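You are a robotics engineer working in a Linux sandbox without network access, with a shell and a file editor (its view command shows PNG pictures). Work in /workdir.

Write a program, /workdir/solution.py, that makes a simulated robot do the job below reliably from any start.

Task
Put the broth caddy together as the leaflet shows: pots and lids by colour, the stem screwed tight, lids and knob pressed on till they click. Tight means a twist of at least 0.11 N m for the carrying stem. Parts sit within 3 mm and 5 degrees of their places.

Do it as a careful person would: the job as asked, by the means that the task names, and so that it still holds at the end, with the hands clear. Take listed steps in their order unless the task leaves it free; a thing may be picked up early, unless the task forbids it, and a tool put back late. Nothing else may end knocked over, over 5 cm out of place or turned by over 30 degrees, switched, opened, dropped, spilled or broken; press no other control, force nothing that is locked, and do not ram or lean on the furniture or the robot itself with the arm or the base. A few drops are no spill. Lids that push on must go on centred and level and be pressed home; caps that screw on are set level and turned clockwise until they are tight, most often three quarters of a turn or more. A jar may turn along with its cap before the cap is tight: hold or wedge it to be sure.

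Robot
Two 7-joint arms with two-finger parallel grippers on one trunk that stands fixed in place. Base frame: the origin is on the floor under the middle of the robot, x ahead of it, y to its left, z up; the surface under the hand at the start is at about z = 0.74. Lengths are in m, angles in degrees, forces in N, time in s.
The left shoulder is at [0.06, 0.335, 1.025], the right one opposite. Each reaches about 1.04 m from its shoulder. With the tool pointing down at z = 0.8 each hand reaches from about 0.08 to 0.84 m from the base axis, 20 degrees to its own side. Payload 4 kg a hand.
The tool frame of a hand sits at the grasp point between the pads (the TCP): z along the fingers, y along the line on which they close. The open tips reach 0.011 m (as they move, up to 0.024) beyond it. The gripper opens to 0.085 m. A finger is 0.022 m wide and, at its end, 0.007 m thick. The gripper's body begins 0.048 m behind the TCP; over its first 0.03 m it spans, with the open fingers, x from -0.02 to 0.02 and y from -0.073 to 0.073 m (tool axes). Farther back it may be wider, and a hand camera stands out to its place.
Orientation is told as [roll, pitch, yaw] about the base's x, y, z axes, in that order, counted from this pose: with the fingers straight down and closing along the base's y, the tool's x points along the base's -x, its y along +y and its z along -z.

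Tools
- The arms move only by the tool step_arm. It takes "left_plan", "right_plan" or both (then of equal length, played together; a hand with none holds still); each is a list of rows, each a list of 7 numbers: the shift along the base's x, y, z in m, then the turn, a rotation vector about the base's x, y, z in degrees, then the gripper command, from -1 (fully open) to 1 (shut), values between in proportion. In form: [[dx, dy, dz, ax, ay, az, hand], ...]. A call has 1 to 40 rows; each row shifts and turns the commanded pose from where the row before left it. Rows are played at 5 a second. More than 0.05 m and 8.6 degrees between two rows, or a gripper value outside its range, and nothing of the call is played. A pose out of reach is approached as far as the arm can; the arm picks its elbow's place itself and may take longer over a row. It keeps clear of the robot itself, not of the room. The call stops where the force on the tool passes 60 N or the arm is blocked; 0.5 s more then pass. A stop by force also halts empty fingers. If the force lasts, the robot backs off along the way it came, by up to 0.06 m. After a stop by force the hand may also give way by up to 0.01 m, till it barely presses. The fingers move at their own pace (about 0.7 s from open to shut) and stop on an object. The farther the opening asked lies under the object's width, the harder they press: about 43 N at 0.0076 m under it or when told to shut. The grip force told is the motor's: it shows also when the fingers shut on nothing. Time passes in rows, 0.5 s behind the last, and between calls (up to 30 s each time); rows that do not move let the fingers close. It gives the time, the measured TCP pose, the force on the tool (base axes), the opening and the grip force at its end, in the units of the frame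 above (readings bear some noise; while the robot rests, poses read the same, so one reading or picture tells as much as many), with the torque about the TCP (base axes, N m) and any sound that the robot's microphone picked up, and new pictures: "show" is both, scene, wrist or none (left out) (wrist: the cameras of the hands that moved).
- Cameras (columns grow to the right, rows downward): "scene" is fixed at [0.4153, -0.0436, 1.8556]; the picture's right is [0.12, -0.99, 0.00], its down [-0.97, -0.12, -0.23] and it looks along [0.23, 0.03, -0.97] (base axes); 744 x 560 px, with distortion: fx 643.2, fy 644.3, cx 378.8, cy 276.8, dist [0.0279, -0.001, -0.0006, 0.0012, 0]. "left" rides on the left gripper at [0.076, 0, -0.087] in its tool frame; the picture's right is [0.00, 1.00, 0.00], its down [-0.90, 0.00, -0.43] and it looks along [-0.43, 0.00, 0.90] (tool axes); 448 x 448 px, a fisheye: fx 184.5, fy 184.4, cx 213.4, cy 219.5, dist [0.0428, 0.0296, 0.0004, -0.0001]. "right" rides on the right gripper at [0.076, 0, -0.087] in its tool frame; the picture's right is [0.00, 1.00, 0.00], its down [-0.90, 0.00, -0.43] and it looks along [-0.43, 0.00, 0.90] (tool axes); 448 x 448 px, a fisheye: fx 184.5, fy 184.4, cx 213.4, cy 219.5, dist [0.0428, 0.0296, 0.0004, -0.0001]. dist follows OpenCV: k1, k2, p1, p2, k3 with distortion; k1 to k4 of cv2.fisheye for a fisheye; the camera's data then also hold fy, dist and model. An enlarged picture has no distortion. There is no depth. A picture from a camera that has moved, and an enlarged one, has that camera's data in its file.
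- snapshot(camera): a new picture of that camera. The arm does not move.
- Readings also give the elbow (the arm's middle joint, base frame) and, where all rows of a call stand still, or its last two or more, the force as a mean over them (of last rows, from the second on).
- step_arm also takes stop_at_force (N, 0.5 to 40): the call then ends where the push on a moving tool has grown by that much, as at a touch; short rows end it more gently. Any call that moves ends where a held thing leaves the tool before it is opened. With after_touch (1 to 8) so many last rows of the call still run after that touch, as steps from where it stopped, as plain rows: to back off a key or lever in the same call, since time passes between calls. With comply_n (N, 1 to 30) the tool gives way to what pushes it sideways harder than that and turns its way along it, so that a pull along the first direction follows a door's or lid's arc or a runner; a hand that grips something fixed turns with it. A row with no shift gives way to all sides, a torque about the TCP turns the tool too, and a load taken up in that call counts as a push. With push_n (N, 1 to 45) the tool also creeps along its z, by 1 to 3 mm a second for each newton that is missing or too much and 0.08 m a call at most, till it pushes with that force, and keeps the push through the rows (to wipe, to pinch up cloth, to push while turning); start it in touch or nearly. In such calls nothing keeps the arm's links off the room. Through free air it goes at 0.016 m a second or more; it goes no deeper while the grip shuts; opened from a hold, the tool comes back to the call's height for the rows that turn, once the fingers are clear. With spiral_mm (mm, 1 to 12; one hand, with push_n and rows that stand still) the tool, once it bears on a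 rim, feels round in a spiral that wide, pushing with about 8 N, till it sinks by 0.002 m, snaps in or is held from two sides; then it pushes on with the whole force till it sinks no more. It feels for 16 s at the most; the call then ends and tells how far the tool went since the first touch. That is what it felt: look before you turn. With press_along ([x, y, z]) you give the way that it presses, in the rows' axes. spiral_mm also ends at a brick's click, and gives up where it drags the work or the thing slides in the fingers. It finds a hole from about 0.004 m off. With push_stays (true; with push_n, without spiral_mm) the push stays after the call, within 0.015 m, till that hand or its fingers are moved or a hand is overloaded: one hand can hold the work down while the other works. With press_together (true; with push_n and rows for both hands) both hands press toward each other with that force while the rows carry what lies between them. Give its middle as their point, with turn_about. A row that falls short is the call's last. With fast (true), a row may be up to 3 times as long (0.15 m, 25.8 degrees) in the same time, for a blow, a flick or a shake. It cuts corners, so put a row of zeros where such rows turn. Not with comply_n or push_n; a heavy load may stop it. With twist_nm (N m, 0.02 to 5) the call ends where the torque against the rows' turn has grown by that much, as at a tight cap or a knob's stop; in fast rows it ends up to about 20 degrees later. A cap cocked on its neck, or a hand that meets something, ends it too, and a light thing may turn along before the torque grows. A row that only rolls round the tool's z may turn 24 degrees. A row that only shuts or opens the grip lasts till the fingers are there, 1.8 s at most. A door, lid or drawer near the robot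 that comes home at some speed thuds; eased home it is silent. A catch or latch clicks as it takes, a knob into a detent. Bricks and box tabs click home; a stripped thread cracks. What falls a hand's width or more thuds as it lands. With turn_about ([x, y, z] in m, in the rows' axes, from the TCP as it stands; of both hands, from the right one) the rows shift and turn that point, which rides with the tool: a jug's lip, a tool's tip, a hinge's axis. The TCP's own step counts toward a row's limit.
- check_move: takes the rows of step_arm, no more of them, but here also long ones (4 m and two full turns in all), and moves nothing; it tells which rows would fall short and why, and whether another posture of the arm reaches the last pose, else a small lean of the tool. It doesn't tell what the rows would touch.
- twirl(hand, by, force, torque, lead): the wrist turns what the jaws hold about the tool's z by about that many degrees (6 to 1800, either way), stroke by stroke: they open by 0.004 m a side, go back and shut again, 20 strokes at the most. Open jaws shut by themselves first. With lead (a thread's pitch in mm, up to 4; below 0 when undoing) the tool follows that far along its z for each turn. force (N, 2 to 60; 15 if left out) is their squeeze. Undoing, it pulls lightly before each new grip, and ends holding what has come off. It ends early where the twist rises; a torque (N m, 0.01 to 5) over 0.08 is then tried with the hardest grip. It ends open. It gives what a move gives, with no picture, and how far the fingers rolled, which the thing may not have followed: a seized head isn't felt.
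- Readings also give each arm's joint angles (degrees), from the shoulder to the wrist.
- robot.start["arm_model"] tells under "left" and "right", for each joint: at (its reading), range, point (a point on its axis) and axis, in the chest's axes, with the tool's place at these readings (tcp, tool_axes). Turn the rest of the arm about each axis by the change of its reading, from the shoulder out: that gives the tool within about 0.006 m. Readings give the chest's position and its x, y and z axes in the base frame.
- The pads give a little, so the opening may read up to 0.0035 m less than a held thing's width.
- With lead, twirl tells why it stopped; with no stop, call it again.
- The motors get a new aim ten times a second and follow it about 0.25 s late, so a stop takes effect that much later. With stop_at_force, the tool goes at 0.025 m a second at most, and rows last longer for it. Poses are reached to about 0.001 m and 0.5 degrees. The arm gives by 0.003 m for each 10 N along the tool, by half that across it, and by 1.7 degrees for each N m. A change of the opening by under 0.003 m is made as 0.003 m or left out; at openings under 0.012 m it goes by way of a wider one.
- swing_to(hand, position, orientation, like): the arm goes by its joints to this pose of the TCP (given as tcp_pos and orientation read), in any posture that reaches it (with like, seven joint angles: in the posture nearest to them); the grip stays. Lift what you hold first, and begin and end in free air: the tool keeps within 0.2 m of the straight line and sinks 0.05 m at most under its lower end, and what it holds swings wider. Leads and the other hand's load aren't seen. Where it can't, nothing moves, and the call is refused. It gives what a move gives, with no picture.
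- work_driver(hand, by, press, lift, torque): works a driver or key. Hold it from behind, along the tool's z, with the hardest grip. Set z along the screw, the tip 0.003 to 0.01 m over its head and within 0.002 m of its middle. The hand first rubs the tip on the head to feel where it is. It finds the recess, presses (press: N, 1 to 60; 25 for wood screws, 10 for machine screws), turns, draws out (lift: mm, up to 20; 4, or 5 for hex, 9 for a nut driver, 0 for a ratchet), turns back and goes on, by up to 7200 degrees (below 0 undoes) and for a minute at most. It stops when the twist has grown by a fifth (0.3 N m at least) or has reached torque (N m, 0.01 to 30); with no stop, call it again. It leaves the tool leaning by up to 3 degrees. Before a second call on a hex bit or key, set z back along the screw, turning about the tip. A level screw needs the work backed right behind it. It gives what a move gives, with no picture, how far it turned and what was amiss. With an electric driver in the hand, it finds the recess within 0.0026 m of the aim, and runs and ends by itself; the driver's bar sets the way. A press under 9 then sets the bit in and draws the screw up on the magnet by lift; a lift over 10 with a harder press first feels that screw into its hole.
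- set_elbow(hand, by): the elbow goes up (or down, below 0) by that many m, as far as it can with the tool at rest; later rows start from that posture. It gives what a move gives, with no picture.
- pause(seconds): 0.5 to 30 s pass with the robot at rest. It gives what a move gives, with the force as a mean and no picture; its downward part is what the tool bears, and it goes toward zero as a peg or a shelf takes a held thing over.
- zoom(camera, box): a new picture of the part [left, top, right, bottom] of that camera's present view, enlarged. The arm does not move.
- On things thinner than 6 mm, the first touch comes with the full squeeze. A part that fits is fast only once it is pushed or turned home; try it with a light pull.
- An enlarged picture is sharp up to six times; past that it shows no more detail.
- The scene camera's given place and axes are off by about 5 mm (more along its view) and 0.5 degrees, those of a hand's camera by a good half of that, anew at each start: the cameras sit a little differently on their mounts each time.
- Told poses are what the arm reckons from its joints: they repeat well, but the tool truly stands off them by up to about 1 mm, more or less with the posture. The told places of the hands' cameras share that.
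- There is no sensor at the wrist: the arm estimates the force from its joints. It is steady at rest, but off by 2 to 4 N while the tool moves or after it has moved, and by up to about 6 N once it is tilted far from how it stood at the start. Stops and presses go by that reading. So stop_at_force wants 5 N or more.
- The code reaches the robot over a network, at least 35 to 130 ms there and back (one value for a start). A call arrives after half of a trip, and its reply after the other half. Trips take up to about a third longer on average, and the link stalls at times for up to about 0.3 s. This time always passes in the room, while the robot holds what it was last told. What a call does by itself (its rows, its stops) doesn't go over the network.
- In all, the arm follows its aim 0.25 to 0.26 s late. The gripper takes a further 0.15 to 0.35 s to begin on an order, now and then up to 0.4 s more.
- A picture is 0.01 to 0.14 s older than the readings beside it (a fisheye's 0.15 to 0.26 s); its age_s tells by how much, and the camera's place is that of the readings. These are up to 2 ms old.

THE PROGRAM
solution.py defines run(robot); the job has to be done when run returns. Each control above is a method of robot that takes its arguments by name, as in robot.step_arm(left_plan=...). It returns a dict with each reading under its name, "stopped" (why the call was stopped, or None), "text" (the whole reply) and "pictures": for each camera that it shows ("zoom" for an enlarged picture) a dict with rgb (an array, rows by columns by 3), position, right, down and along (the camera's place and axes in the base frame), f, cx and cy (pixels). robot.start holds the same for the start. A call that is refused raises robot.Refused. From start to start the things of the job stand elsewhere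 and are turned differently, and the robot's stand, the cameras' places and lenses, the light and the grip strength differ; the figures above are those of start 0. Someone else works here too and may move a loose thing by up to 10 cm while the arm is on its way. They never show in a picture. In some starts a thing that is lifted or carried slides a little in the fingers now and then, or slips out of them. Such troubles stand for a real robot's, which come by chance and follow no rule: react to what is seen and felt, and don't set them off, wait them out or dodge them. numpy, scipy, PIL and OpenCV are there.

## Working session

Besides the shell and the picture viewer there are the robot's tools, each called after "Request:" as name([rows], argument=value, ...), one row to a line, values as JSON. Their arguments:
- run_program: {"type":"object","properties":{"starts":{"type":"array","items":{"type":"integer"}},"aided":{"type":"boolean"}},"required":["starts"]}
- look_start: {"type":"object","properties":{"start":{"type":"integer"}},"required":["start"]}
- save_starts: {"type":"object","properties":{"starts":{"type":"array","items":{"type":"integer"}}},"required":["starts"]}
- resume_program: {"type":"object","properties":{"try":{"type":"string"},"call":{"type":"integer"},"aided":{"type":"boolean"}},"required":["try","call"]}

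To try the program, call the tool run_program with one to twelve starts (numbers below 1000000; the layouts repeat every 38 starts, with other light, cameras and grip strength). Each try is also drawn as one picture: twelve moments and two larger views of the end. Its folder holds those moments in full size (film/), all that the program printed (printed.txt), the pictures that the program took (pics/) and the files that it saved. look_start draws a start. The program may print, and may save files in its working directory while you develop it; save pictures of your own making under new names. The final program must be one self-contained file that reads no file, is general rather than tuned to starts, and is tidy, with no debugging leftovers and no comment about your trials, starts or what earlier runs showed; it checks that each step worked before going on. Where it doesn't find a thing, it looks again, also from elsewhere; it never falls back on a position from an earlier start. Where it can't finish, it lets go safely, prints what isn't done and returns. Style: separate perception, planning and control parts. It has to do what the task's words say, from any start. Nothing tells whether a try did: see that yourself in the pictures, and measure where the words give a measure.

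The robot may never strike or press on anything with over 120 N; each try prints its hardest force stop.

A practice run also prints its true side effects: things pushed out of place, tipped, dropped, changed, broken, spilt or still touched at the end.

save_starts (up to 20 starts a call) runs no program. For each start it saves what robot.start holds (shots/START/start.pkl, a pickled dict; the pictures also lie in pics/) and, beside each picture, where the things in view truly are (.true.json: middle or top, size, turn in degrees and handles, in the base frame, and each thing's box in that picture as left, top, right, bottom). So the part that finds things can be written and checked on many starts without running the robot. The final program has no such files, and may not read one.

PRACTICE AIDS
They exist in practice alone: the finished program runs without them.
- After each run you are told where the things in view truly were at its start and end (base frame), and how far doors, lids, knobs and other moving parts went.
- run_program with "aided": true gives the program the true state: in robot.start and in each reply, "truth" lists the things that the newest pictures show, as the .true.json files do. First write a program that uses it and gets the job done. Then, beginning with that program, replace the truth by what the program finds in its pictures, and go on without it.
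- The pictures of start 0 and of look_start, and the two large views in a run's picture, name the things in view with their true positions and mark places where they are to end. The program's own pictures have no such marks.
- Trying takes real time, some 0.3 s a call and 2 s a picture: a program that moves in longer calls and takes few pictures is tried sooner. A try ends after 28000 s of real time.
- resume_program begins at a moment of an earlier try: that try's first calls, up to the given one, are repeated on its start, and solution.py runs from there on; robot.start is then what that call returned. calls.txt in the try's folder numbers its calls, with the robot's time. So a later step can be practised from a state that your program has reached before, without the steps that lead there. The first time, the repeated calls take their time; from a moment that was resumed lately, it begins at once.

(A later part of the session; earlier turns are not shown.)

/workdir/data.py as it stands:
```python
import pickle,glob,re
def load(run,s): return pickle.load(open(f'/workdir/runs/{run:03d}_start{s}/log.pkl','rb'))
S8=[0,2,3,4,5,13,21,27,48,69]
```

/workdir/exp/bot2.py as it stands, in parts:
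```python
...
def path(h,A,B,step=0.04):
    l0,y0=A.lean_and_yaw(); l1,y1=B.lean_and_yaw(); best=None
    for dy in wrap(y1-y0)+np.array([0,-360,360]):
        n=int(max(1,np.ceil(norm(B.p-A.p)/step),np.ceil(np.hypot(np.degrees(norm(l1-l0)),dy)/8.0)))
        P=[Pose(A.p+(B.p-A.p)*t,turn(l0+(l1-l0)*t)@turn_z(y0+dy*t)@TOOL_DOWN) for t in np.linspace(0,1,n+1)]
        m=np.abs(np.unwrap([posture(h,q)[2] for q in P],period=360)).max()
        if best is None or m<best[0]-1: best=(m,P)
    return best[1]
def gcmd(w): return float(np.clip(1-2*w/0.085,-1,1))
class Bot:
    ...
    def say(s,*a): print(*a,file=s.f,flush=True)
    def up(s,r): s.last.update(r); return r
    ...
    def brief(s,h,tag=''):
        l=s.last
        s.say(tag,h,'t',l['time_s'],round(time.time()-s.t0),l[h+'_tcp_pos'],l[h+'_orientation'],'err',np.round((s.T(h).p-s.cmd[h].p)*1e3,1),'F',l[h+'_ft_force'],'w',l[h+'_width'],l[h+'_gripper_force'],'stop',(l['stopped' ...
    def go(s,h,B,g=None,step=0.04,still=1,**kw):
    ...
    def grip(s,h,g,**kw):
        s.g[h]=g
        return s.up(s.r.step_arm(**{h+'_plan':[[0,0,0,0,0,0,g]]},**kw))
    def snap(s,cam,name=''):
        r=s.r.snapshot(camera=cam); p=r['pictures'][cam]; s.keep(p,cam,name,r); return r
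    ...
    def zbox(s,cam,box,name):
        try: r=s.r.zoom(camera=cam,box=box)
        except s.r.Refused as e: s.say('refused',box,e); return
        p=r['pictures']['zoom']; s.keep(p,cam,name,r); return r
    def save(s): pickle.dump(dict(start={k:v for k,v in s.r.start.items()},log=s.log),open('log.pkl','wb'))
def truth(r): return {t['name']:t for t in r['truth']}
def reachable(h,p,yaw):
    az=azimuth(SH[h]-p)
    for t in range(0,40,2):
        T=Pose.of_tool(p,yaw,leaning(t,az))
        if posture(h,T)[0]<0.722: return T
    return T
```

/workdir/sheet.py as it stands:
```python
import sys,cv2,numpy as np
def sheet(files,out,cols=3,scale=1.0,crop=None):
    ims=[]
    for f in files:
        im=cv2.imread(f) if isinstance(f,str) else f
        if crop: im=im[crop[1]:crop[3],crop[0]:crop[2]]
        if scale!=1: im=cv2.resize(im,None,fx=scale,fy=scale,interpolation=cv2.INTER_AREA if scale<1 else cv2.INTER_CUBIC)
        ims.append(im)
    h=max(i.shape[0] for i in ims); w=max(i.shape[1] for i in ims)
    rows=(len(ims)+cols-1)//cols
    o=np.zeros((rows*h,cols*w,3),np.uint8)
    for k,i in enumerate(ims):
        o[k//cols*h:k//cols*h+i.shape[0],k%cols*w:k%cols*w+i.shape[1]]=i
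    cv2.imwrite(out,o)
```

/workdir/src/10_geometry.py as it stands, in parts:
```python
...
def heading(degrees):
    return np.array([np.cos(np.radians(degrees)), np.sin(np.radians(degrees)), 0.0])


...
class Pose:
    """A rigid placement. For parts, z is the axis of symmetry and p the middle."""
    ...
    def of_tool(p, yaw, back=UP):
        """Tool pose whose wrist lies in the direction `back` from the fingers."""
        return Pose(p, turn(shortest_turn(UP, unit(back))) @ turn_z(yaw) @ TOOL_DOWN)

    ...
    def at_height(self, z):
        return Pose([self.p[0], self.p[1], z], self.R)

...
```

```bash
cd /workdir && cat src/30_vision.py && cat lib.py && cat exp/bot2.py
```

```text
# ======================================================================================
# Perception: cameras, edges and model fits
# ======================================================================================


class Lens:
    """Maps between directions in a camera's frame and pixels."""

    def __init__(self, picture):
        self.f = np.array([picture["f"], picture.get("fy", picture["f"])], float)
        self.centre = np.array([picture["cx"], picture["cy"]], float)
        self.fisheye = picture.get("model") == "fisheye"
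        self.k = np.array(picture["dist"], float) if "dist" in picture else np.zeros(4)

    def bend(self, t):
        k, s = self.k, t * t
        if self.fisheye:
            return t * (1 + s * (k[0] + s * (k[1] + s * (k[2] + s * k[3]))))
        return t * (1 + s * (k[0] + s * k[1]))

    def pixels(self, q):
        across = np.maximum(np.hypot(q[..., 0], q[..., 1]), 1e-9)
        if self.fisheye:
            t = np.arctan2(across, q[..., 2])
        else:
            t = across / np.maximum(q[..., 2], 1e-3)
        return q[..., :2] * (self.bend(t) / across)[..., None] * self.f + self.centre

    def directions(self, pixels):
        flat = (pixels - self.centre) / self.f
        grid = np.linspace(0, 1.6 if self.fisheye else 4.0, 800)
        t = np.interp(np.linalg.norm(flat, axis=-1), self.bend(grid), grid)
        if not self.fisheye:
            t = np.arctan(t)
        return np.concatenate([unit(flat) * np.sin(t)[..., None], np.cos(t)[..., None]], axis=-1)


def told_camera(picture):
    return Pose(picture["position"], Rotation.from_matrix(
        np.array([picture["right"], picture["down"], picture["along"]]).T).as_matrix())


def sample(image, pixels):
    flat = np.asarray(pixels, np.float32).reshape(len(pixels), -1, 2)
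    values = cv2.remap(image, flat[..., 0], flat[..., 1], cv2.INTER_LINEAR,
                       borderMode=cv2.BORDER_REPLICATE)
    return values.reshape(pixels.shape[:-1] + image.shape[2:])


class View:
    """A picture, with the camera that took it and the hands that may stand in its way."""

    def __init__(self, picture, mount, hands, cast):
        self.rgb = np.asarray(picture["rgb"], np.float32)
        self.lens = Lens(picture)
        self.told = told_camera(picture)
        self.camera = self.told @ mount
        self.hands = hands
        self.cast = cast
        self.size = np.array(self.rgb.shape[1::-1])
        self.smooth = cv2.GaussianBlur(self.rgb, (0, 0), 0.9)
        self.tone = np.log(self.smooth + 25)

    def project(self, points):
        return self.lens.pixels(self.camera.to_local(points))

    def rays(self, pixels):
        return self.lens.directions(pixels) @ self.camera.R.T

    def on_level(self, pixels, z):
        """Where the rays through these pixels meet the level plane at height z."""
        rays = self.rays(pixels)
        return self.camera.p + rays * (z - self.camera.p[2]) / np.minimum(rays[..., 2:], -1e-3)

    def pixel_size(self, point):
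        """Metres per pixel round this point."""
        sight = unit(point - self.camera.p)
        steps = turn(shortest_turn(UP, sight)).T[:2] * 0.001
        return 0.001 / np.sqrt(abs(np.linalg.det(self.project(point + steps) - self.project(point))))

    def in_frame(self, points, margin=3):
        local = self.camera.to_local(points)
        pixels = self.lens.pixels(local)
        inside = np.all((pixels > margin) & (pixels < self.size - 1 - margin), axis=-1)
        return inside & (unit(local)[..., 2] > FIELD_COSINE)

    def behind_hands(self, points):
        hidden = np.zeros(len(points), bool)
        for tool, boxes in self.hands:
            eye = tool.to_local(self.camera.p)
            rays = tool.to_local(points) - eye
            rays = np.where(np.abs(rays) < 1e-9, 1e-9, rays)
            for low, high in boxes:
                a, b = (low - eye) / rays, (high - eye) / rays
                enter, leave = np.minimum(a, b).max(axis=1), np.maximum(a, b).min(axis=1)
                hidden |= (enter < leave) & (enter < 1) & (enter > 0)
        return hidden

    def sees(self, points, others=()):
        """Which points are in the frame and hidden neither by a hand nor by another part."""
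        seen = self.in_frame(points) & ~self.behind_hands(points)
        for solid, pose in others:
            seen &= ~solid.hides(pose.to_local(self.camera.p), pose.to_local(points))
        return seen

    def outline(self, shape, pose, others=(), pixels_apart=5):
        """The edges of a shape at this pose that can be seen, and the share they are of all."""
        spacing = np.clip(pixels_apart * self.pixel_size(pose.p), 0.0008, 0.004)
        local = shape.outline(pose.to_local(self.camera.p), spacing)
        edges = Outline(pose.to_world(local.points), local.tangents @ pose.R.T, local.weights)
        seen = self.sees(edges.points, others)
        return edges[seen], float(edges.weights[seen].sum() / max(edges.weights.sum(), 1e-9))

    def across(self, edges):
        """Pixels of the edge points and the unit directions across the edges there."""
        pixels = self.project(edges.points)
        along = unit(self.project(edges.points + 0.0002 * edges.tangents) - pixels)
        return pixels, np.c_[along[:, 1], -along[:, 0]]

    def seek_edges(self, pixels, normals, reach):
        """Looks across each expected edge; gives the offset of the best edge and its strength."""
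        steps = np.arange(-np.ceil(reach) - 2, np.ceil(reach) + 3)
        lines = pixels[:, None] + steps[:, None] * normals[:, None]
        along = np.c_[-normals[:, 1], normals[:, 0]][:, None]
        shifts = (-1.5, 0.0, 1.5)
        tone = sum(sample(self.tone, lines + s * along) for s in shifts) / 3
        light = sum(sample(self.smooth, lines + s * along) for s in shifts) / 3
        rise = np.linalg.norm(tone[:, 2:] - tone[:, :-2], axis=2)
        slope = np.linalg.norm(light[:, 2:] - light[:, :-2], axis=2)
        left, mid, right = slope[:, :-2], slope[:, 1:-1], slope[:, 2:]
        strength = rise[:, 1:-1] * ((mid >= left) & (mid > right))
        nearness = np.exp(-0.5 * (steps[2:-2] / reach) ** 2)
        best = np.argmax(strength / (strength + 0.25) * nearness, axis=1)
        left, mid, right, strength = (a[np.arange(len(best)), best] for a in (left, mid, right, strength))
        fine = np.clip(0.5 * (left - right) / np.minimum(left - 2 * mid + right, -1e-6), -0.5, 0.5)
        return steps[2:-2][best] + fine, strength


def nudged(pose, step):
    """The pose shifted by step[:3] and turned about its own middle by step[3:]."""
    return Pose(pose.p + step[:3], turn(step[3:]) @ pose.R)


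def edge_trust(strength):
    return np.clip((strength - FAINT_EDGE) / (2 * FAINT_EDGE), 0, 1)


class Fit:
    """A fitted pose, with the share of its visible edges that the pictures bear out."""

    def __init__(self, pose, support, visible, sharp=0.0):
        self.pose, self.support, self.visible, self.sharp = pose, support, visible, sharp


def fit_pose(shape, pose, views, reaches, others=(), prior=None):
    """Moves a shape until its edges lie on the edges in the pictures.

    `reaches` are the search distances of the passes in metres. `prior` maps a pose to
    residuals, in units of their uncertainty, that hold it to what is known otherwise.
    """
    damping = np.diag([1 / 0.01] * 3 + [1 / 0.3] * 3)
    probes = np.eye(6) * 1e-4
    for reach in reaches:
        rows, misses, weights = [], [], []
        for view in views:
            edges, _ = view.outline(shape, pose, others)
            if len(edges) < 6:
                continue
            pixels, normals = view.across(edges)
            span = float(np.clip(reach / view.pixel_size(pose.p), 1.5, 30))
            offsets, strength = view.seek_edges(pixels, normals, span)
            moved = [edges.points + d[:3] + np.cross(d[3:], edges.points - pose.p) for d in probes]
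            slopes = np.sum((view.project(np.array(moved)) - pixels) * normals, axis=2).T / 1e-4
            scale = max(0.3 * span, 0.5)
            rows.append(slopes / scale)
            misses.append(offsets / scale)
            weights.append(edges.weights * edge_trust(strength) * 0.1)
        if not rows:
            break
        rows, misses, weights = (np.concatenate(a) for a in (rows, misses, weights))
        base, pull = damping @ damping, np.zeros(6)
        if prior is not None:
            now = prior(pose)
            slopes = np.array([prior(nudged(pose, d)) - now for d in probes]).T / 1e-4
            base, pull = base + slopes.T @ slopes, -slopes.T @ now
        step = np.zeros(6)
        for softness in (3.0, 1.5, 1.0, 1.0):
            w = weights / (1 + ((misses - rows @ step) / softness) ** 2) ** 2
            step = np.linalg.solve(base + rows.T @ (rows * w[:, None]), pull + rows.T @ (w * misses))
        pose = nudged(pose, step)
    return judge_pose(shape, pose, views, others)


def judge_pose(shape, pose, views, others=()):
    borne, close, total, visible = 0.0, 0.0, 1e-9, 0.0
    for view in views:
        edges, share = view.outline(shape, pose, others)
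        if len(edges) < 6:
            continue
        offsets, strength = view.seek_edges(*view.across(edges), 2.0)
        slack = max(1.0, 0.0004 / view.pixel_size(pose.p))
        trust = edges.weights * edge_trust(strength)
        borne += np.sum(trust * np.exp(-0.5 * (offsets / slack) ** 2))
        close += np.sum(trust * np.exp(-0.5 * (offsets / (0.4 * slack)) ** 2))
        total += edges.weights.sum()
        visible = max(visible, share)
    return Fit(pose, borne / total, visible, close / total)


def solve_mount(sightings):
    """How a hand camera really sits, from pairs (told camera, caddy in the camera's frame)."""
    first = sightings[0][0] @ sightings[0][1]

    def unpack(x):
        return Pose(x[:3], turn(x[3:6])), Pose([x[6], x[7], CADDY_TOP_Z], turn(UP * x[8]))

    def misses(x):
        mount, caddy = unpack(x)
        out = [x[:3] / 0.003, x[3:6] / np.radians(0.3)]
        for told, seen in sightings:
            found = told @ mount @ seen
            out += [(found.p - caddy.p) / 0.0003, turn_of(found.R @ caddy.R.T) / np.radians(0.1)]
        return np.concatenate(out)

    guess = np.r_[np.zeros(6), first.p[:2], np.radians(azimuth(first.R[:, 0]))]
    solution = least_squares(misses, guess, x_scale=0.001)
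    return *unpack(solution.x), float(np.abs(solution.fun[6:]).max())


import glob,pickle,time,sys
_src=''.join(open(f).read() for f in sorted(glob.glob('/workdir/src/*.py')))
open('/tmp/_lib.py','w').write(_src)
exec(compile(_src,'/tmp/_lib.py','exec'))
from data import *
from sheet import sheet
np.set_printoptions(precision=4,suppress=True,linewidth=170)
def tool_of(st,h): return Pose(st[h+'_tcp_pos'],Rotation.from_euler('xyz',st[h+'_orientation'],degrees=True).as_matrix()@TOOL_DOWN)
def mkview(e,mount=None,cast=None):
    st=e['state']
    return View(e['pic'],mount or Pose([0,0,0]),[(tool_of(st,h),hand_boxes(st[h+'_width'])) for h in('left','right')],np.ones(3) if cast is None else cast)
def draw(v,items,scale=1,others=(),gamma=0.8):
    im=(255*(v.rgb[...,::-1]/255)**gamma).astype('u1').copy()
    im=cv2.resize(im,None,fx=scale,fy=scale,interpolation=cv2.INTER_CUBIC)
    for shape,pose in items:
        e,_=v.outline(shape,pose,others)
        if not len(e): continue
        for p,w in zip((v.project(e.points)+.5)*scale-.5,e.weights):
            x,y=np.round(p).astype(int); im[y:y+2,x:x+2]=(255,255,0) if w==1 else (255,0,255)
    return im
SH={'left':np.array([0.06,0.335,1.025]),'right':np.array([0.06,-0.335,1.025])}
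def posture(h,T):
    S=SH[h]; W=T.p-0.31*T.axis; d=norm(W-S); u=unit(W-S); L1,L2=0.4208,0.3143
    a=(L1**2-L2**2+d*d)/(2*d); b=np.sqrt(max(L1**2-a*a,0))
    up=unit(UP-u*u[2]); out=np.cross(up,u)*(1 if h=='left' else -1)
    E=S+a*u+b*(up*np.cos(.26)+out*np.sin(.26)); f=T.R.T@unit(W-E)
    return d,angle(f,UP),azimuth(f)
def path(h,A,B,step=0.04):
    l0,y0=A.lean_and_yaw(); l1,y1=B.lean_and_yaw(); best=None
    for dy in wrap(y1-y0)+np.array([0,-360,360]):
        n=int(max(1,np.ceil(norm(B.p-A.p)/step),np.ceil(np.hypot(np.degrees(norm(l1-l0)),dy)/8.0)))
        P=[Pose(A.p+(B.p-A.p)*t,turn(l0+(l1-l0)*t)@turn_z(y0+dy*t)@TOOL_DOWN) for t in np.linspace(0,1,n+1)]
        m=np.abs(np.unwrap([posture(h,q)[2] for q in P],period=360)).max()
        if best is None or m<best[0]-1: best=(m,P)
    return best[1]
def gcmd(w): return float(np.clip(1-2*w/0.085,-1,1))
class Bot:
    def __init__(s,robot):
        s.r=robot; s.last=dict(robot.start); s.g={'left':-1,'right':-1}; s.log=[]; s.f=open('log.txt','w'); s.t0=time.time()
        s.cmd={h:s.T(h) for h in SH}; s.T0=dict(s.cmd)
    def say(s,*a): print(*a,file=s.f,flush=True)
    def up(s,r): s.last.update(r); return r
    def T(s,h): return Pose(s.last[h+'_tcp_pos'],Rotation.from_euler('xyz',s.last[h+'_orientation'],degrees=True).as_matrix()@TOOL_DOWN)
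    def brief(s,h,tag=''):
        l=s.last
        s.say(tag,h,'t',l['time_s'],round(time.time()-s.t0),l[h+'_tcp_pos'],l[h+'_orientation'],'err',np.round((s.T(h).p-s.cmd[h].p)*1e3,1),'F',l[h+'_ft_force'],'w',l[h+'_width'],l[h+'_gripper_force'],'stop',(l['stopped'] or '')[:70],[x for x in l['text'].split('\n') if not x.startswith(('left_','right_','chest','time_s','stopped')) and 'joints allow' not in x])
    def go(s,h,B,g=None,step=0.04,still=1,**kw):
        if g is not None: s.g[h]=g
        P=path(h,s.cmd[h],B,step)
        rows=[[float(x) for x in (*(b.p-a.p),*np.degrees(turn_of(b.R@a.R.T)),s.g[h])] for a,b in zip(P,P[1:])]+[[0,0,0,0,0,0,s.g[h]]]*still
        s.cmd[h]=B
        for i in range(0,len(rows),40):
            r=s.up(s.r.step_arm(**{h+'_plan':rows[i:i+40]},**kw))
            if r['stopped'] or 'out of reach' in r['text']:
                s.brief(h,'!!'); s.cmd[h]=s.T(h); break
        return r
    def grip(s,h,g,**kw):
        s.g[h]=g
        return s.up(s.r.step_arm(**{h+'_plan':[[0,0,0,0,0,0,g]]},**kw))
    def snap(s,cam,name=''):
        r=s.r.snapshot(camera=cam); p=r['pictures'][cam]; s.keep(p,cam,name,r); return r
    def keep(s,p,cam,name,r):
        s.log.append(dict(pic=p,cam=cam,name=name,state={k:v for k,v in s.last.items() if k not in('pictures','text','arm_model','truth')},truth=r.get('truth')))
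    def proj(s,cam,P):
        c=s.r.start['pictures'][cam]
        C=Pose(c['position'],np.array([c['right'],c['down'],c['along']]).T)
        if cam!='scene': C=s.T(cam)@s.T0[cam].inverse()@C
        q=C.to_local(np.atleast_2d(P))
        if cam=='scene': return q[:,:2]/q[:,2:]*c['f']+[c['cx'],c['cy']]
        r=np.hypot(q[:,0],q[:,1]); t=np.arctan2(r,q[:,2]); k=c['dist']
        td=t*(1+k[0]*t**2+k[1]*t**4+k[2]*t**6+k[3]*t**8)
        return q[:,:2]*(td/np.maximum(r,1e-9))[:,None]*c['f']+[c['cx'],c['cy']]
    def zoom(s,cam,P,rad,name=''):
        D=np.array([[np.cos(a)*np.cos(e),np.sin(a)*np.cos(e),np.sin(e)] for a in np.arange(0,6.28,.4) for e in(-1,-.5,0,.5,1)])
        u=s.proj(cam,np.array(P)+rad*D); lo=u.min(0); hi=u.max(0)
        W=[744,560] if cam=='scene' else [448,448]
        return s.zbox(cam,[int(max(0,lo[0])),int(max(0,lo[1])),int(min(W[0],hi[0])),int(min(W[1],hi[1]))],name)
    def zbox(s,cam,box,name):
        try: r=s.r.zoom(camera=cam,box=box)
        except s.r.Refused as e: s.say('refused',box,e); return
        p=r['pictures']['zoom']; s.keep(p,cam,name,r); return r
    def save(s): pickle.dump(dict(start={k:v for k,v in s.r.start.items()},log=s.log),open('log.pkl','wb'))
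def truth(r): return {t['name']:t for t in r['truth']}
def reachable(h,p,yaw):
    az=azimuth(SH[h]-p)
    for t in range(0,40,2):
        T=Pose.of_tool(p,yaw,leaning(t,az))
        if posture(h,T)[0]<0.722: return T
    return T
```

```bash
cd /workdir && cat data.py sheet.py cal.py geo2.py geofit.py exp/e4.py exp/head.py dump.py; ls runs
```

```text
import pickle,glob,re
def load(run,s): return pickle.load(open(f'/workdir/runs/{run:03d}_start{s}/log.pkl','rb'))
S8=[0,2,3,4,5,13,21,27,48,69]
import sys,cv2,numpy as np
def sheet(files,out,cols=3,scale=1.0,crop=None):
    ims=[]
    for f in files:
        im=cv2.imread(f) if isinstance(f,str) else f
        if crop: im=im[crop[1]:crop[3],crop[0]:crop[2]]
        if scale!=1: im=cv2.resize(im,None,fx=scale,fy=scale,interpolation=cv2.INTER_AREA if scale<1 else cv2.INTER_CUBIC)
        ims.append(im)
    h=max(i.shape[0] for i in ims); w=max(i.shape[1] for i in ims)
    rows=(len(ims)+cols-1)//cols
    o=np.zeros((rows*h,cols*w,3),np.uint8)
    for k,i in enumerate(ims):
        o[k//cols*h:k//cols*h+i.shape[0],k%cols*w:k%cols*w+i.shape[1]]=i
    cv2.imwrite(out,o)
from lib import *
M={}
for s in S8:
    D=load(8,s)['log']; T=D[-1]['truth']; c=T['broth caddy']
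    for h in ('left','right'):
        S=[]
        for e in D:
            if e['name']!='caddy' or e['cam']!=h: continue
            v=mkview(e); P=Pose([*c['centre'][:2],0.766],turn_z(c['yaw']+90))
            f=fit_pose(CADDY,P,[v],[.012,.008,.005,.004,.002,.001,.0005,.0005]); S.append((v.told,v.camera.inverse()@f.pose))
        m,cad,worst=solve_mount(S); M[s,h]=(m.p,m.R)
        print(s,h,m.p*1e3,np.degrees(turn_of(m.R)),(cad.p-P.p)[:2]*1e3,round(worst,1))
pickle.dump(M,open('mounts.pkl','wb'))
from geofit import *
M=pickle.load(open('mounts.pkl','rb'))
SH={'broth pot':POT,'pot lid':LID,'stem':STEM,'knob':KNOB}
out=[]
for s in S8:
    D=load(8,s)['log']; T=D[-1]['truth']
    for n,t in T.items():
        es=[e for e in D if e['name']==n]
        if not es: continue
        k=[k for k in SH if k in n][0]; S=SH[k]
        views=[mkview(e,Pose(*M[s,e['cam']])) for e in es]
        fs=[fit_pose(S,Pose.of_part(t['centre'],leaning(t['tilt'],a)),views,[.004,.003,.002,.001]) for a in (range(0,360,30) if t['tilt'] else [0])]
        f=max(fs,key=lambda f:f.support); f=fit_pose(S,f.pose,views,[.001,.0005,.0005])
        out.append((s,n,k,f.pose.p,f.pose.R))
        if t['tilt'] or f.support<.6: print(s,n,(f.pose.p-t['centre'])*1e3,t['tilt'],round(f.pose.tilt,1),round(azimuth(f.pose.axis)),t['yaw'],round(f.support,2),round(f.sharp,2))
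pickle.dump(out,open('poses.pkl','wb'))
from lib import *
def shape_step(make,th,groups,reach=0.0008,prior=None):
    """groups: list of [views,pose,others,priorfn]; one Gauss-Newton step on the shape, poses eliminated."""
    S=make(th); Ss=[make(th+d) for d in np.eye(len(th))*0.02]
    H=np.eye(len(th))*1.0; g=np.zeros(len(th)); res=[]
    for G in groups:
        views,pose=G[0],G[1]
        G[1]=pose=fit_pose(S,pose,views,[reach,reach/2,reach/2],prior=G[2] if len(G)>2 else None).pose
        A=[];B=[];R=[];W=[]
        for v in views:
            eye=pose.to_local(v.camera.p); sp=0.00113
            e=S.edges(eye,sp); keep=e.weights>0
            if hasattr(S,'hides'): keep&=~S.hides(eye,e.points)
            keep&=v.sees(pose.to_world(e.points))
            E=Outline(pose.to_world(e.points),e.tangents@pose.R.T,e.weights)[keep]
            px,n=v.across(E); off,st=v.seek_edges(px,n,max(1.5,reach/v.pixel_size(pose.p)))
            cols=[]
            from scipy.spatial import cKDTree
            for S2 in Ss:
                e2=S2.edges(eye,sp/6); e2=e2[e2.weights>0]
                j=cKDTree(e2.points).query(e.points[keep])[1]
                q=e2.points[j]; t=e2.tangents[j]; q=q+t*np.sum((e.points[keep]-q)*t,1)[:,None]
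                cols.append(np.sum((v.project(pose.to_world(q))-px)*n,1))
            e2=S.edges(eye,sp/6); e2=e2[e2.weights>0]; j=cKDTree(e2.points).query(e.points[keep])[1]
            q=e2.points[j]; t=e2.tangents[j]; q=q+t*np.sum((e.points[keep]-q)*t,1)[:,None]
            z=np.sum((v.project(pose.to_world(q))-px)*n,1)
            a=(np.array(cols).T-z[:,None])/0.02; a[np.abs(a)>3e-3/v.pixel_size(pose.p)]=0
            A.append(a)
            B.append(np.array([np.sum((v.project(E.points+d[:3]+np.cross(d[3:],E.points-pose.p))-px)*n,1) for d in np.eye(6)*1e-4]).T/1e-4)
            R.append(off); W.append(E.weights*edge_trust(st)/(1+(off/1.0)**2)**2*0.4)
        A,B,R,W=map(np.concatenate,(A,B,R,W)); res.append(np.sqrt(np.sum(W*R*R)/W.sum()))
        BB=B.T@(B*W[:,None])+np.eye(6); gb=B.T@(W*R)
        if len(G)>2:
            now=G[2](pose); J=np.array([G[2](nudged(pose,d))-now for d in np.eye(6)*1e-4]).T/1e-4; BB=BB+J.T@J; gb=gb-J.T@now
        Bi=np.linalg.inv(BB); AB=A.T@(B*W[:,None])
        H+=A.T@(A*W[:,None])-AB@Bi@AB.T; g+=A.T@(W*R)-AB@Bi@gb
    d=np.linalg.solve(H,g)
    return th+np.clip(d,-1,1),np.mean(res),np.sqrt(np.diag(np.linalg.inv(H)))
def run(robot):
    b=Bot(robot); T=truth(robot.start)
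    sg={'left':1,'right':-1}
    b.go('right',Pose.of_tool([0.62,-0.33,0.96],-90))
    b.go('left',Pose.of_tool([0.62,0.30,0.96],90))
    for h in SH:
        b.brief(h,'survey'); b.up(robot.pause(seconds=0.5)); b.brief(h,'pause')
        T.update(truth(b.snap(h,'survey')))
        b.zbox(h,[110,50,316,256],'surveyzoom')
    b.snap('scene','scene')
    c=np.array(T['broth caddy']['centre'])
    for h in ('left','right'):
        for y in (30,120,210):
            b.go(h,Pose.of_tool([c[0],c[1],0.90],y*sg[h])); b.brief(h,'cal'); b.say(posture(h,b.T(h)),b.last[h+'_joint angles'])
            b.zoom(h,c,0.108,'caddy')
        b.snap(h,'caddyfish')
        k=0
        for n,t in T.items():
            if ('broth pot' in n or 'stem' in n) if h=='left' else ('pot lid' in n or 'knob' in n):
                p=np.array(t['centre']); k+=1
                if not (t['tilt'] or 'white' in n or 'carrying' in n or 'yellow' in n): continue
                rad=0.055 if 'stem' in n else 0.05 if 'broth' in n else 0.04
                for y in ((130,60) if 'carrying' in n or 'white' in n else (90,)):
                    b.go(h,reachable(h,[p[0],p[1],0.87 if h=='left' else 0.84],y*sg[h])); b.brief(h,n)
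                    b.zoom(h,p,rad,n)
        b.go(h,Pose.of_tool([0.55,0.36*sg[h],0.96],60*sg[h])); b.snap(h,'survey2')
    b.log.append(dict(name='truth',truth=T))
    b.save()
import cv2
import numpy as np
from scipy.optimize import least_squares
from scipy.spatial.transform import Rotation
import pickle, time
import json,sys,glob
for s in range(38):
    th={}
    for f in glob.glob(f'shots/{s}/pics/*.true.json'):
        for t in json.load(open(f))['things']: th[t['name']]=t
    print('--',s, len(th))
    print('; '.join(f"{n.replace('broth ','').replace('carrying ','').replace('pot lid','lid')} {t['centre'][0]:.3f},{t['centre'][1]:.3f},{t['centre'][2]:.3f}"+(f" T{t['tilt']}" if t['tilt'] else '') for n,t in th.items()))
003_start4
004_start32
005_start32
006_start32
007_start32
007_start70
008_start0
008_start13
008_start2
008_start21
008_start27
008_start3
008_start4
008_start48
008_start5
008_start69
```

View /workdir/start0/pics/000_scene.png

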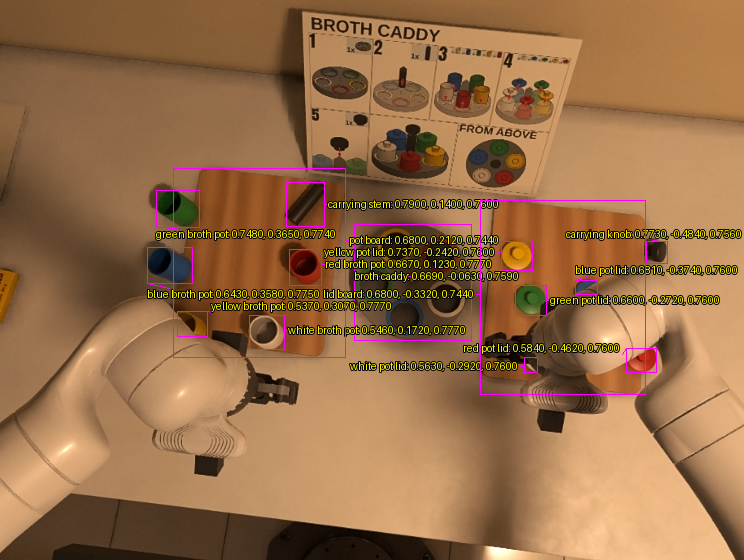

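```bash
cd /workdir && cat > /tmp/a.py <<'E'
import sys; sys.path.insert(0,'/workdir')
from lib import *
ims=[]
for s in (0,3,27):
    D=load(8,s)['log']
    for e in D:
        if e['name'] in('survey','surveyzoom'): ims.append(cv2.resize(e['pic']['rgb'][...,::-1].copy(),(448,448)))
sheet(ims,'pics/a.png',4)
D=load(8,0)['log']
for n,t in D[-1]['truth'].items(): print(t)
E
python /tmp/a.py
```

```text
{'name': 'broth caddy', 'centre': [0.669, -0.063, 0.759], 'size': [0.204, 0.204, 0.038], 'yaw': 13.0, 'tilt': 0, 'foot_top_z': [0.74, 0.778]}
{'name': 'red broth pot', 'centre': [0.667, 0.123, 0.777], 'size': [0.05, 0.05, 0.058], 'yaw': 101.0, 'tilt': 0, 'foot_top_z': [0.748, 0.806]}
{'name': 'yellow broth pot', 'centre': [0.537, 0.307, 0.777], 'size': [0.05, 0.05, 0.058], 'yaw': -90.0, 'tilt': 0, 'foot_top_z': [0.748, 0.806]}
{'name': 'green broth pot', 'centre': [0.748, 0.365, 0.774], 'size': [0.05, 0.05, 0.058], 'yaw': -18.0, 'tilt': 13, 'foot_top_z': [0.738, 0.809]}
{'name': 'blue broth pot', 'centre': [0.643, 0.358, 0.775], 'size': [0.05, 0.05, 0.058], 'yaw': 178.0, 'tilt': 19, 'foot_top_z': [0.739, 0.811]}
{'name': 'white broth pot', 'centre': [0.546, 0.172, 0.777], 'size': [0.05, 0.05, 0.058], 'yaw': 2.0, 'tilt': 0, 'foot_top_z': [0.748, 0.806]}
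{'name': 'carrying stem', 'centre': [0.79, 0.14, 0.76], 'size': [0.025, 0.025, 0.089], 'yaw': 57.0, 'tilt': 90, 'foot_top_z': [0.748, 0.773]}
{'name': 'carrying knob', 'centre': [0.773, -0.484, 0.756], 'size': [0.038, 0.038, 0.024], 'yaw': 180.0, 'tilt': 51, 'foot_top_z': [0.729, 0.783]}
{'name': 'red pot lid', 'centre': [0.584, -0.462, 0.76], 'size': [0.052, 0.052, 0.024], 'yaw': 39.0, 'tilt': 0, 'foot_top_z': [0.748, 0.772]}
{'name': 'yellow pot lid', 'centre': [0.737, -0.242, 0.76], 'size': [0.052, 0.052, 0.024], 'yaw': -100.0, 'tilt': 0, 'foot_top_z': [0.748, 0.771]}
{'name': 'green pot lid', 'centre': [0.66, -0.272, 0.76], 'size': [0.052, 0.052, 0.024], 'yaw': -90.0, 'tilt': 0, 'foot_top_z': [0.748, 0.771]}
{'name': 'blue pot lid', 'centre': [0.681, -0.374, 0.76], 'size': [0.052, 0.052, 0.024], 'yaw': 162.0, 'tilt': 0, 'foot_top_z': [0.748, 0.771]}
{'name': 'white pot lid', 'centre': [0.563, -0.292, 0.76], 'size': [0.052, 0.052, 0.024], 'yaw': -12.0, 'tilt': 0, 'foot_top_z': [0.748, 0.771]}
{'name': 'lid board', 'centre': [0.68, -0.332, 0.744], 'size': [0.27, 0.32, 0.008], 'yaw': -90.0, 'tilt': 0, 'foot_top_z': [0.74, 0.748]}
{'name': 'pot board', 'centre': [0.68, 0.212, 0.744], 'size': [0.27, 0.32, 0.008], 'yaw': -90.0, 'tilt': 0, 'foot_top_z': [0.74, 0.748]}
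{'name': 'broth cube pack', 'centre': [0.56, 0.66, 0.749], 'size': [0.09, 0.048, 0.019], 'yaw': -6.0, 'tilt': 0, 'foot_top_z': [0.74, 0.759]}
```

View /workdir/pics/a.png

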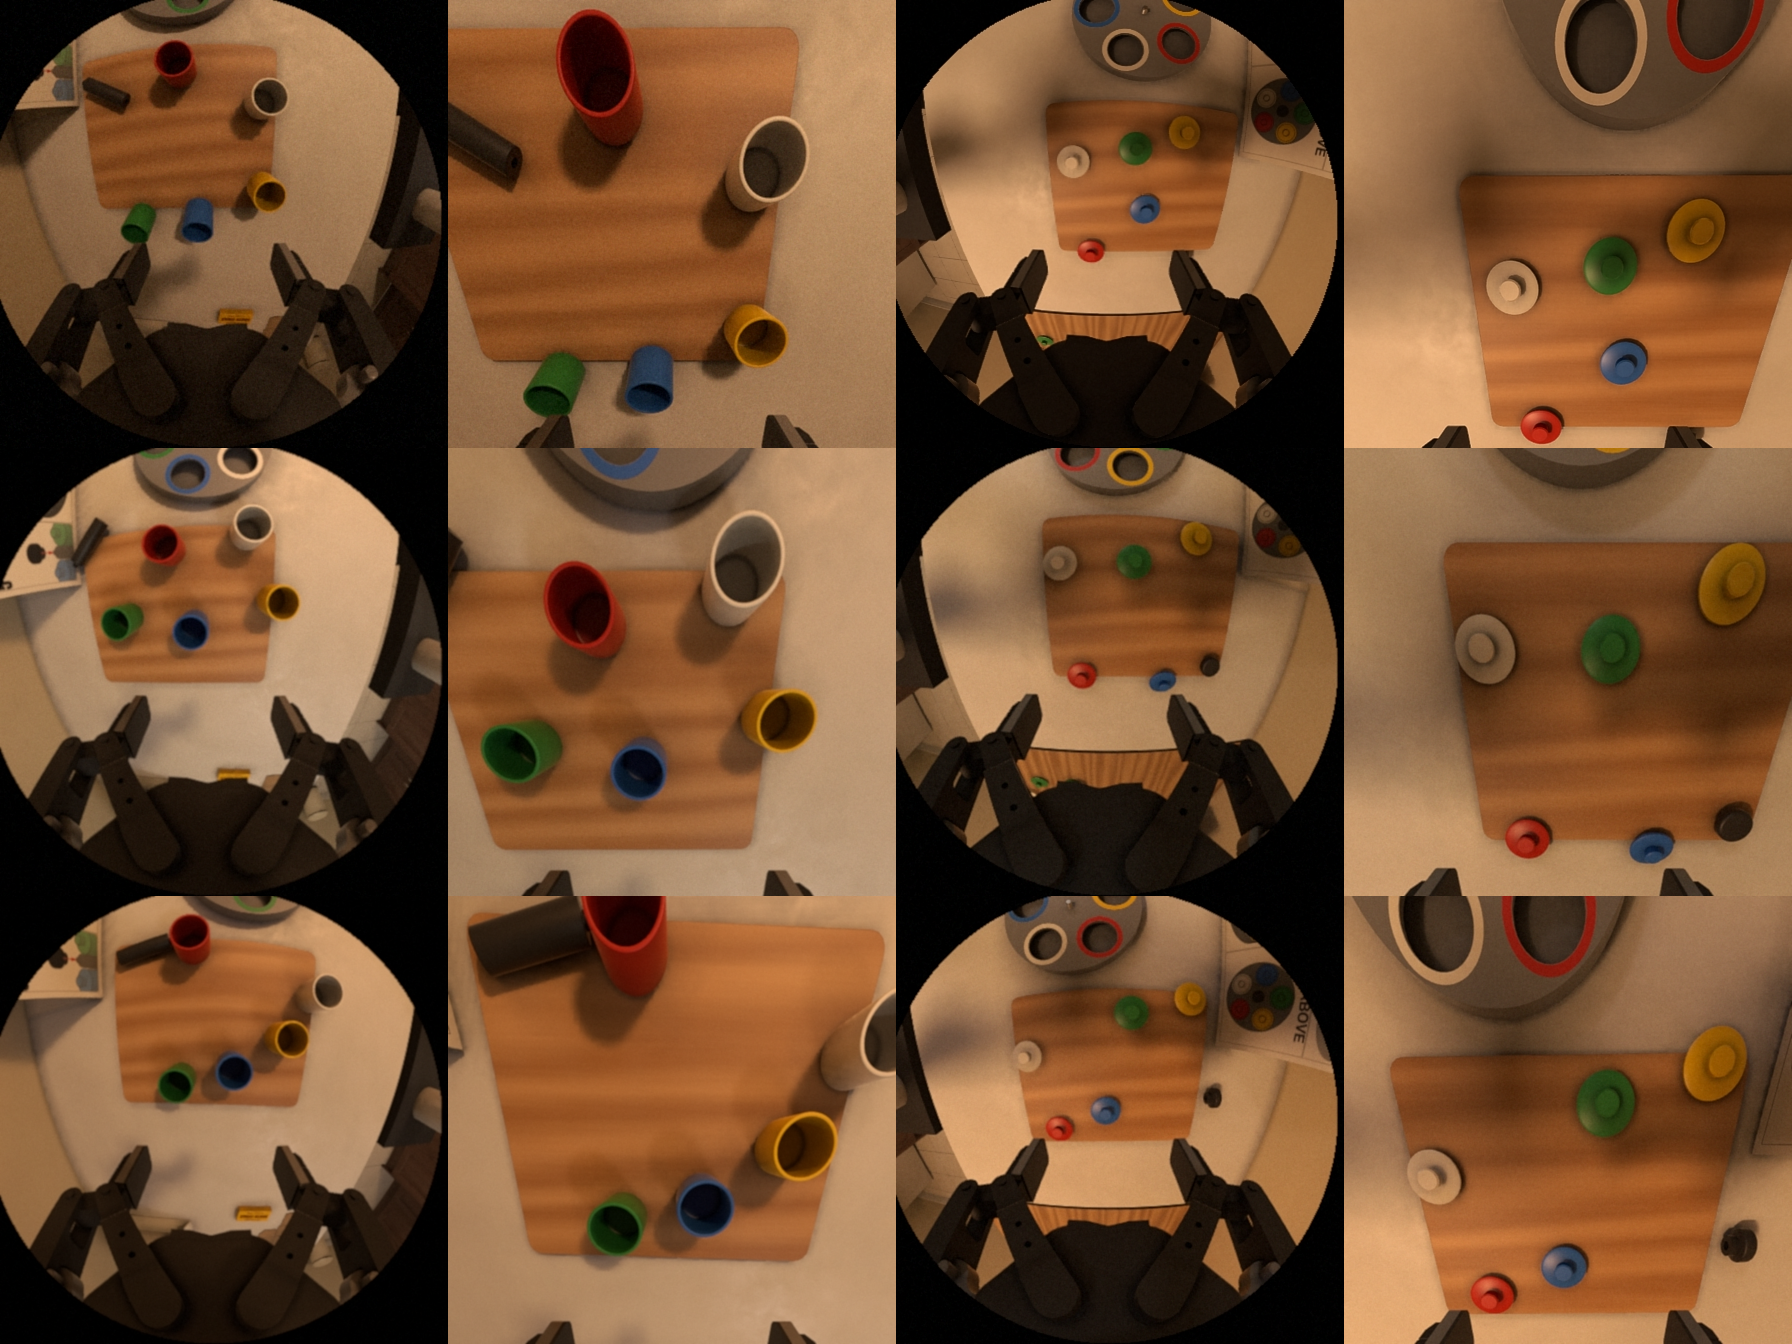

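```bash
cd /workdir && ls runs/007_start32 && tail -n 12 runs/007_start32/calls.txt | cut -c1-200; tail -n 8 runs/007_start32/log.txt | cut -c1-400; python dump.py | sed -n '65,66p'; ls exp
```

```text
01_hold.png
calls.txt
film
film.png
log.pkl
pics
printed.txt
solution.py
40 78.2 s step_arm
41 79.5 s step_arm
42 83.4 s step_arm
43 83.5 s snapshot
44 85.0 s step_arm
45 89.1 s step_arm
46 89.8 s step_arm
47 91.0 s step_arm
48 109.7 s twirl
49 109.7 s snapshot
50 121.6 s twirl
51 121.7 s snapshot
-- 32 15
caddy 0.568,-0.054,0.759; red pot 0.610,0.152,0.777; yellow pot 0.454,0.304,0.774 T15; green pot 0.635,0.369,0.773 T12; blue pot 0.559,0.359,0.775 T18; white pot 0.484,0.125,0.777; stem 0.700,0.152,0.792; knob 0.787,-0.436,0.760; red lid 0.538,-0.481,0.756 T15; yellow lid 0.739,-0.260,0.760; green lid 0.610,-0.272,0.760; blue lid 0.651,-0.441,0.760; white lid 0.528,-0.307,0.760; pot board 0.630,0.212,0.744; lid board 0.630,-0.332,0.744
base.py
bot2.py
e1.py
e2.py
e3.py
e4.py
head.pytail: cannot open 'runs/007_start32/log.txt' for reading: No such file or directory
```

```bash
cd /workdir && cat exp/e3.py; cat runs/007_start32/printed.txt | cut -c1-330 | tail -n 12; python - <<'E'
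import json,glob
for f in glob.glob('/workdir/shots/32/pics/*scene.true.json'):
    for t in json.load(open(f))['things']:
        if 'caddy' in t['name']: print(t)
E
```

```text
import time
def run(robot):
    b=Bot(robot); T=truth(robot.start); t0=time.time()
    def tr(*names,cam='left'):
        r=robot.snapshot(camera=cam); t=truth(r)
        for n in names: print('   TRUE',[v for k,v in t.get(n,{}).items() if k in('name','centre','yaw','tilt','foot_top_z')],round(time.time()-t0))
        return t
    c=np.array(T['broth caddy']['centre']); st=np.array(T['carrying stem']['centre'])
    b.go('right',[0.55,-0.35,1.0],rz(-90)@R0,g=1)
    Y=rz(240)@R0
    b.go('left',[st[0],st[1],0.9],Y,g=gcmd(0.05)); b.go('left',[st[0],st[1],0.9],Y)
    b.go('left',[st[0],st[1],0.823],Y)
    b.go('left',[st[0],st[1],0.823],Y)
    b.grip('left',1); b.brief('left','gripped')
    b.go('left',[st[0],st[1],0.90],Y)
    b.go('left',[c[0],c[1],0.90],Y)
    b.go('left',[c[0],c[1],0.858],Y)
    b.go('left',[c[0],c[1],0.858],Y); b.brief('left')
    b.go('left',[c[0],c[1],0.835],Y,step=0.002,stop_at_force=6); b.brief('left','touch')
    a=np.radians(-84+90-108); d=np.array([np.cos(a),np.sin(a),0])
    lean=Rot.from_rotvec(np.cross([0,0,1],d)*np.radians(28)).as_matrix()
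    Rh=lean@rz(np.degrees(a)-180)@R0
    tip=c+0.088*d; tip[2]=0.766
    p=tip-0.024*Rh[:,2]
    b.go('right',p+[0,-0.05,0.08],Rh); b.brief('right')
    b.go('right',p+[0,0,0.02],Rh); b.brief('right')
    b.go('right',p-[0,0,0.01],Rh,step=0.003,stop_at_force=6); b.brief('right','touch')
    b.up(robot.step_arm(right_plan=[[0,0,0,0,0,0,1]]*5,push_n=20,press_along=[0,0,-1],push_stays=True)); b.brief('right','push')
    b.snap('scene','hold')
    tr('carrying stem','broth caddy')
    P=b.p('left'); P[:2]=c[:2]
    for i in range(5):
        b.up(robot.step_arm(left_plan=[[0,0,-1.25e-3*20/360,0,0,-20,1]]*12,twist_nm=0.4)); b.brief('left','stroke')
        tr('carrying stem','broth caddy')
        b.grip('left',gcmd(0.036))
        k=int(round((240-b.last['left_orientation'][2]%360)%360/20))
        b.up(robot.step_arm(left_plan=[[0,0,0,0,0,20,gcmd(0.036)]]*k))
        b.go('left',P,Y); b.brief('left','back')
        b.grip('left',1)
    for i in range(2):
        b.up(robot.twirl(hand='left',by=540,force=20,torque=0.2,lead=1.25)); b.brief('left','twirl'); b.brief('right')
        tr('carrying stem','broth caddy')
    b.save()
stroke left t 83.4 [0.5707, -0.0534, 0.8462] [-0.2, -0.5, -0.4] F [3.6, 3.9, 2.4] T [-0.19, 0.27, -0.07] w 0.0248 28.3 stop None | []
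   TRUE ['carrying stem', [0.57, -0.054, 0.811], 171.0, 0, [0.767, 0.856]] 208
   TRUE ['broth caddy', [0.57, -0.053, 0.759], -83.0, 0, [0.74, 0.778]] 208
back left t 89.8 [0.5675, -0.0538, 0.8449] [-0.1, -0.4, -120.2] F [2.5, -0.2, 0.7] T [-0.18, 0.36, -0.16] w 0.0364 0.1 stop None | []
twirl left t 109.7 [0.569, -0.0526, 0.8441] [0.1, 0.2, 35.5] F [2.5, -0.4, 1.4] T [0.06, 0.49, 0.1] w 0.0364 0.1 stop the twist at the wrist rose to the torque asked for | ['fingers rolled: 235.0', 'strokes: 3', 'stopped: the twist at the wrist rose to the torque asked for']
 right t 109.7 [0.5494, -0.1497, 0.792] [-0.6, -28.5, 78.6] F [-2.2, -1.8, 23.7] T [0.07, 0.21, 0.21] w 0.0 19.2 stop the twist at the wrist rose to the torque asked for | ['fingers rolled: 235.0', 'strokes: 3', 'stopped: the twist at the wrist rose to the torque asked for']
   TRUE ['carrying stem', [0.57, -0.053, 0.811], -89.0, 0, [0.766, 0.855]] 295
   TRUE ['broth caddy', [0.57, -0.053, 0.759], -83.0, 0, [0.74, 0.778]] 295
twirl left t 121.6 [0.568, -0.0523, 0.8451] [-0.1, 0.0, 30.0] F [2.4, -0.7, -1.1] T [0.11, 0.35, 0.15] w 0.0376 0.1 stop the twist at the wrist rose to the torque asked for | ['fingers rolled: 2.0', 'strokes: 2', 'stopped: the twist at the wrist rose to the torque asked for']
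 right t 121.6 [0.5495, -0.1497, 0.792] [-0.6, -28.4, 78.6] F [-1.0, 0.6, 19.9] T [-0.08, 0.09, 0.22] w 0.0 19.1 stop the twist at the wrist rose to the torque asked for | ['fingers rolled: 2.0', 'strokes: 2', 'stopped: the twist at the wrist rose to the torque asked for']
   TRUE ['carrying stem', [0.569, -0.053, 0.811], -88.0, 0, [0.766, 0.855]] 328
   TRUE ['broth caddy', [0.569, -0.053, 0.759], -82.0, 0, [0.74, 0.778]] 328
{'name': 'broth caddy', 'centre': [0.568, -0.054, 0.759], 'size': [0.204, 0.204, 0.038], 'yaw': -84.0, 'tilt': 0, 'foot_top_z': [0.74, 0.778], 'box': [328, 239, 435, 344]}
```

```bash
cd /workdir && cat > exp/e5.py <<'E'
def run(robot):
    b=Bot(robot); b.g={'left':gcmd(0.037),'right':1}
    T={}
    def tr(cam,*names,name=''):
        r=b.snap(cam,name); t=truth(r); T.update(t)
        for n in names: b.say('   TRUE',[v for k,v in t.get(n,{}).items() if k in('name','centre','yaw','tilt','foot_top_z')])
    b.go('left',b.cmd['left'].at_height(0.95)); b.go('right',b.cmd['right'].at_height(0.9))
    b.go('right',Pose.of_tool([0.55,-0.35,0.96],-90),g=-1)
    c=np.array([0.569,-0.053,0.766])
    def ring(a): return c+0.067*heading(a)
    def zb(h,name): b.zbox(h,[120,170,306,356],name)
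    for nm,p,a,off in (('white',[0.484,0.125],152,0.0),('red',[0.610,0.152],224,0.002)):
        y=(a-180)%360 if a>180 else a
        if nm=='white': y=a
        b.go('left',Pose.of_tool([*p,0.92],y),g=gcmd(0.07)); b.go('left',Pose.of_tool([*p,0.795],y)); b.grip('left',1); b.brief('left','pot gripped')
        b.go('left',Pose.of_tool([*p,0.93],y)); zb('left','inhand pot')
        q=ring(a)+[off,0,0]
        b.go('left',Pose.of_tool([*q[:2],0.93],y)); b.go('left',Pose.of_tool([*q[:2],0.83],y)); b.brief('left','over'); tr('left',nm+' broth pot',name='over ring')
        b.go('left',Pose.of_tool([*q[:2],0.78],y),step=0.005,stop_at_force=7); b.brief('left','down'); tr('left',nm+' broth pot','broth caddy',name='in ring')
        b.up(robot.step_arm(left_plan=[[0,0,0,0,0,0,1]]*3,push_n=12,spiral_mm=4)); b.brief('left','spiral'); b.cmd['left']=b.T('left'); tr('left',nm+' broth pot','broth caddy',name='in ring')
        b.grip('left',gcmd(0.062)); b.go('left',b.cmd['left'].at_height(0.93)); tr('left',nm+' broth pot','broth caddy',name='placed')
    b.go('left',Pose.of_tool([0.5,0.3,0.96],90))
    for nm,p,a,off in (('white',[0.528,-0.307],152,0.0),('yellow',[0.739,-0.260],224,0.002)):
        y=-28 if nm=='white' else -136
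        b.go('right',reachable('right',np.array([*p,0.90]),y),g=gcmd(0.04)); G=reachable('right',np.array([*p,0.7795]),y); b.go('right',G); b.grip('right',1); b.brief('right','lid gripped')
        b.go('right',G.at_height(0.93)); zb('right','inhand lid')
        pot=np.array(T[('white' if nm=='white' else 'red')+' broth pot']['centre']); q=pot+[off,0,0]
        b.go('right',Pose([*q[:2],0.93],G.R)); b.go('right',Pose([*q[:2],0.85],G.R)); b.brief('right','over'); tr('right',nm+' pot lid',name='over pot')
        b.go('right',Pose([*q[:2],0.80],G.R),step=0.004,stop_at_force=7); b.brief('right','down'); tr('right',nm+' pot lid','broth caddy',name='on pot')
        for f in (15,25,35):
            b.up(robot.step_arm(right_plan=[[0,0,0,0,0,0,1]]*4,push_n=f,press_along=[0,0,-1])); b.brief('right','press %d'%f); tr('right',nm+' pot lid',name='on pot')
        b.cmd['right']=b.T('right')
        b.grip('right',gcmd(0.04)); b.go('right',b.cmd['right'].at_height(0.93)); tr('right',nm+' pot lid','broth caddy',name='placed')
    p=[0.787,-0.436]; G=reachable('right',np.array([*p,0.776]),-60)
    b.go('right',G.at_height(0.9),g=gcmd(0.06)); b.go('right',G); b.grip('right',1); b.brief('right','knob gripped')
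    b.go('right',G.at_height(0.95)); zb('right','inhand knob')
    b.go('right',Pose([*c[:2],0.95],G.R)); b.go('right',Pose([*c[:2],0.895],G.R)); tr('right','carrying knob',name='over stem')
    b.go('right',Pose([*c[:2],0.85],G.R),step=0.004,stop_at_force=7); b.brief('right','down'); tr('right','carrying knob',name='on stem')
    for f in (15,25,35):
        b.up(robot.step_arm(right_plan=[[0,0,0,0,0,0,1]]*4,push_n=f,press_along=[0,0,-1])); b.brief('right','press %d'%f); tr('right','carrying knob',name='on stem')
    b.cmd['right']=b.T('right')
    b.grip('right',gcmd(0.06)); b.go('right',b.cmd['right'].at_height(0.96)); tr('right','carrying knob','broth caddy',name='placed')
    b.r.start.pop('pictures',0); b.save()
E
cat exp/head.py src/10_geometry.py exp/bot2.py exp/e5.py > solution.py
```

```text
(no output)
```

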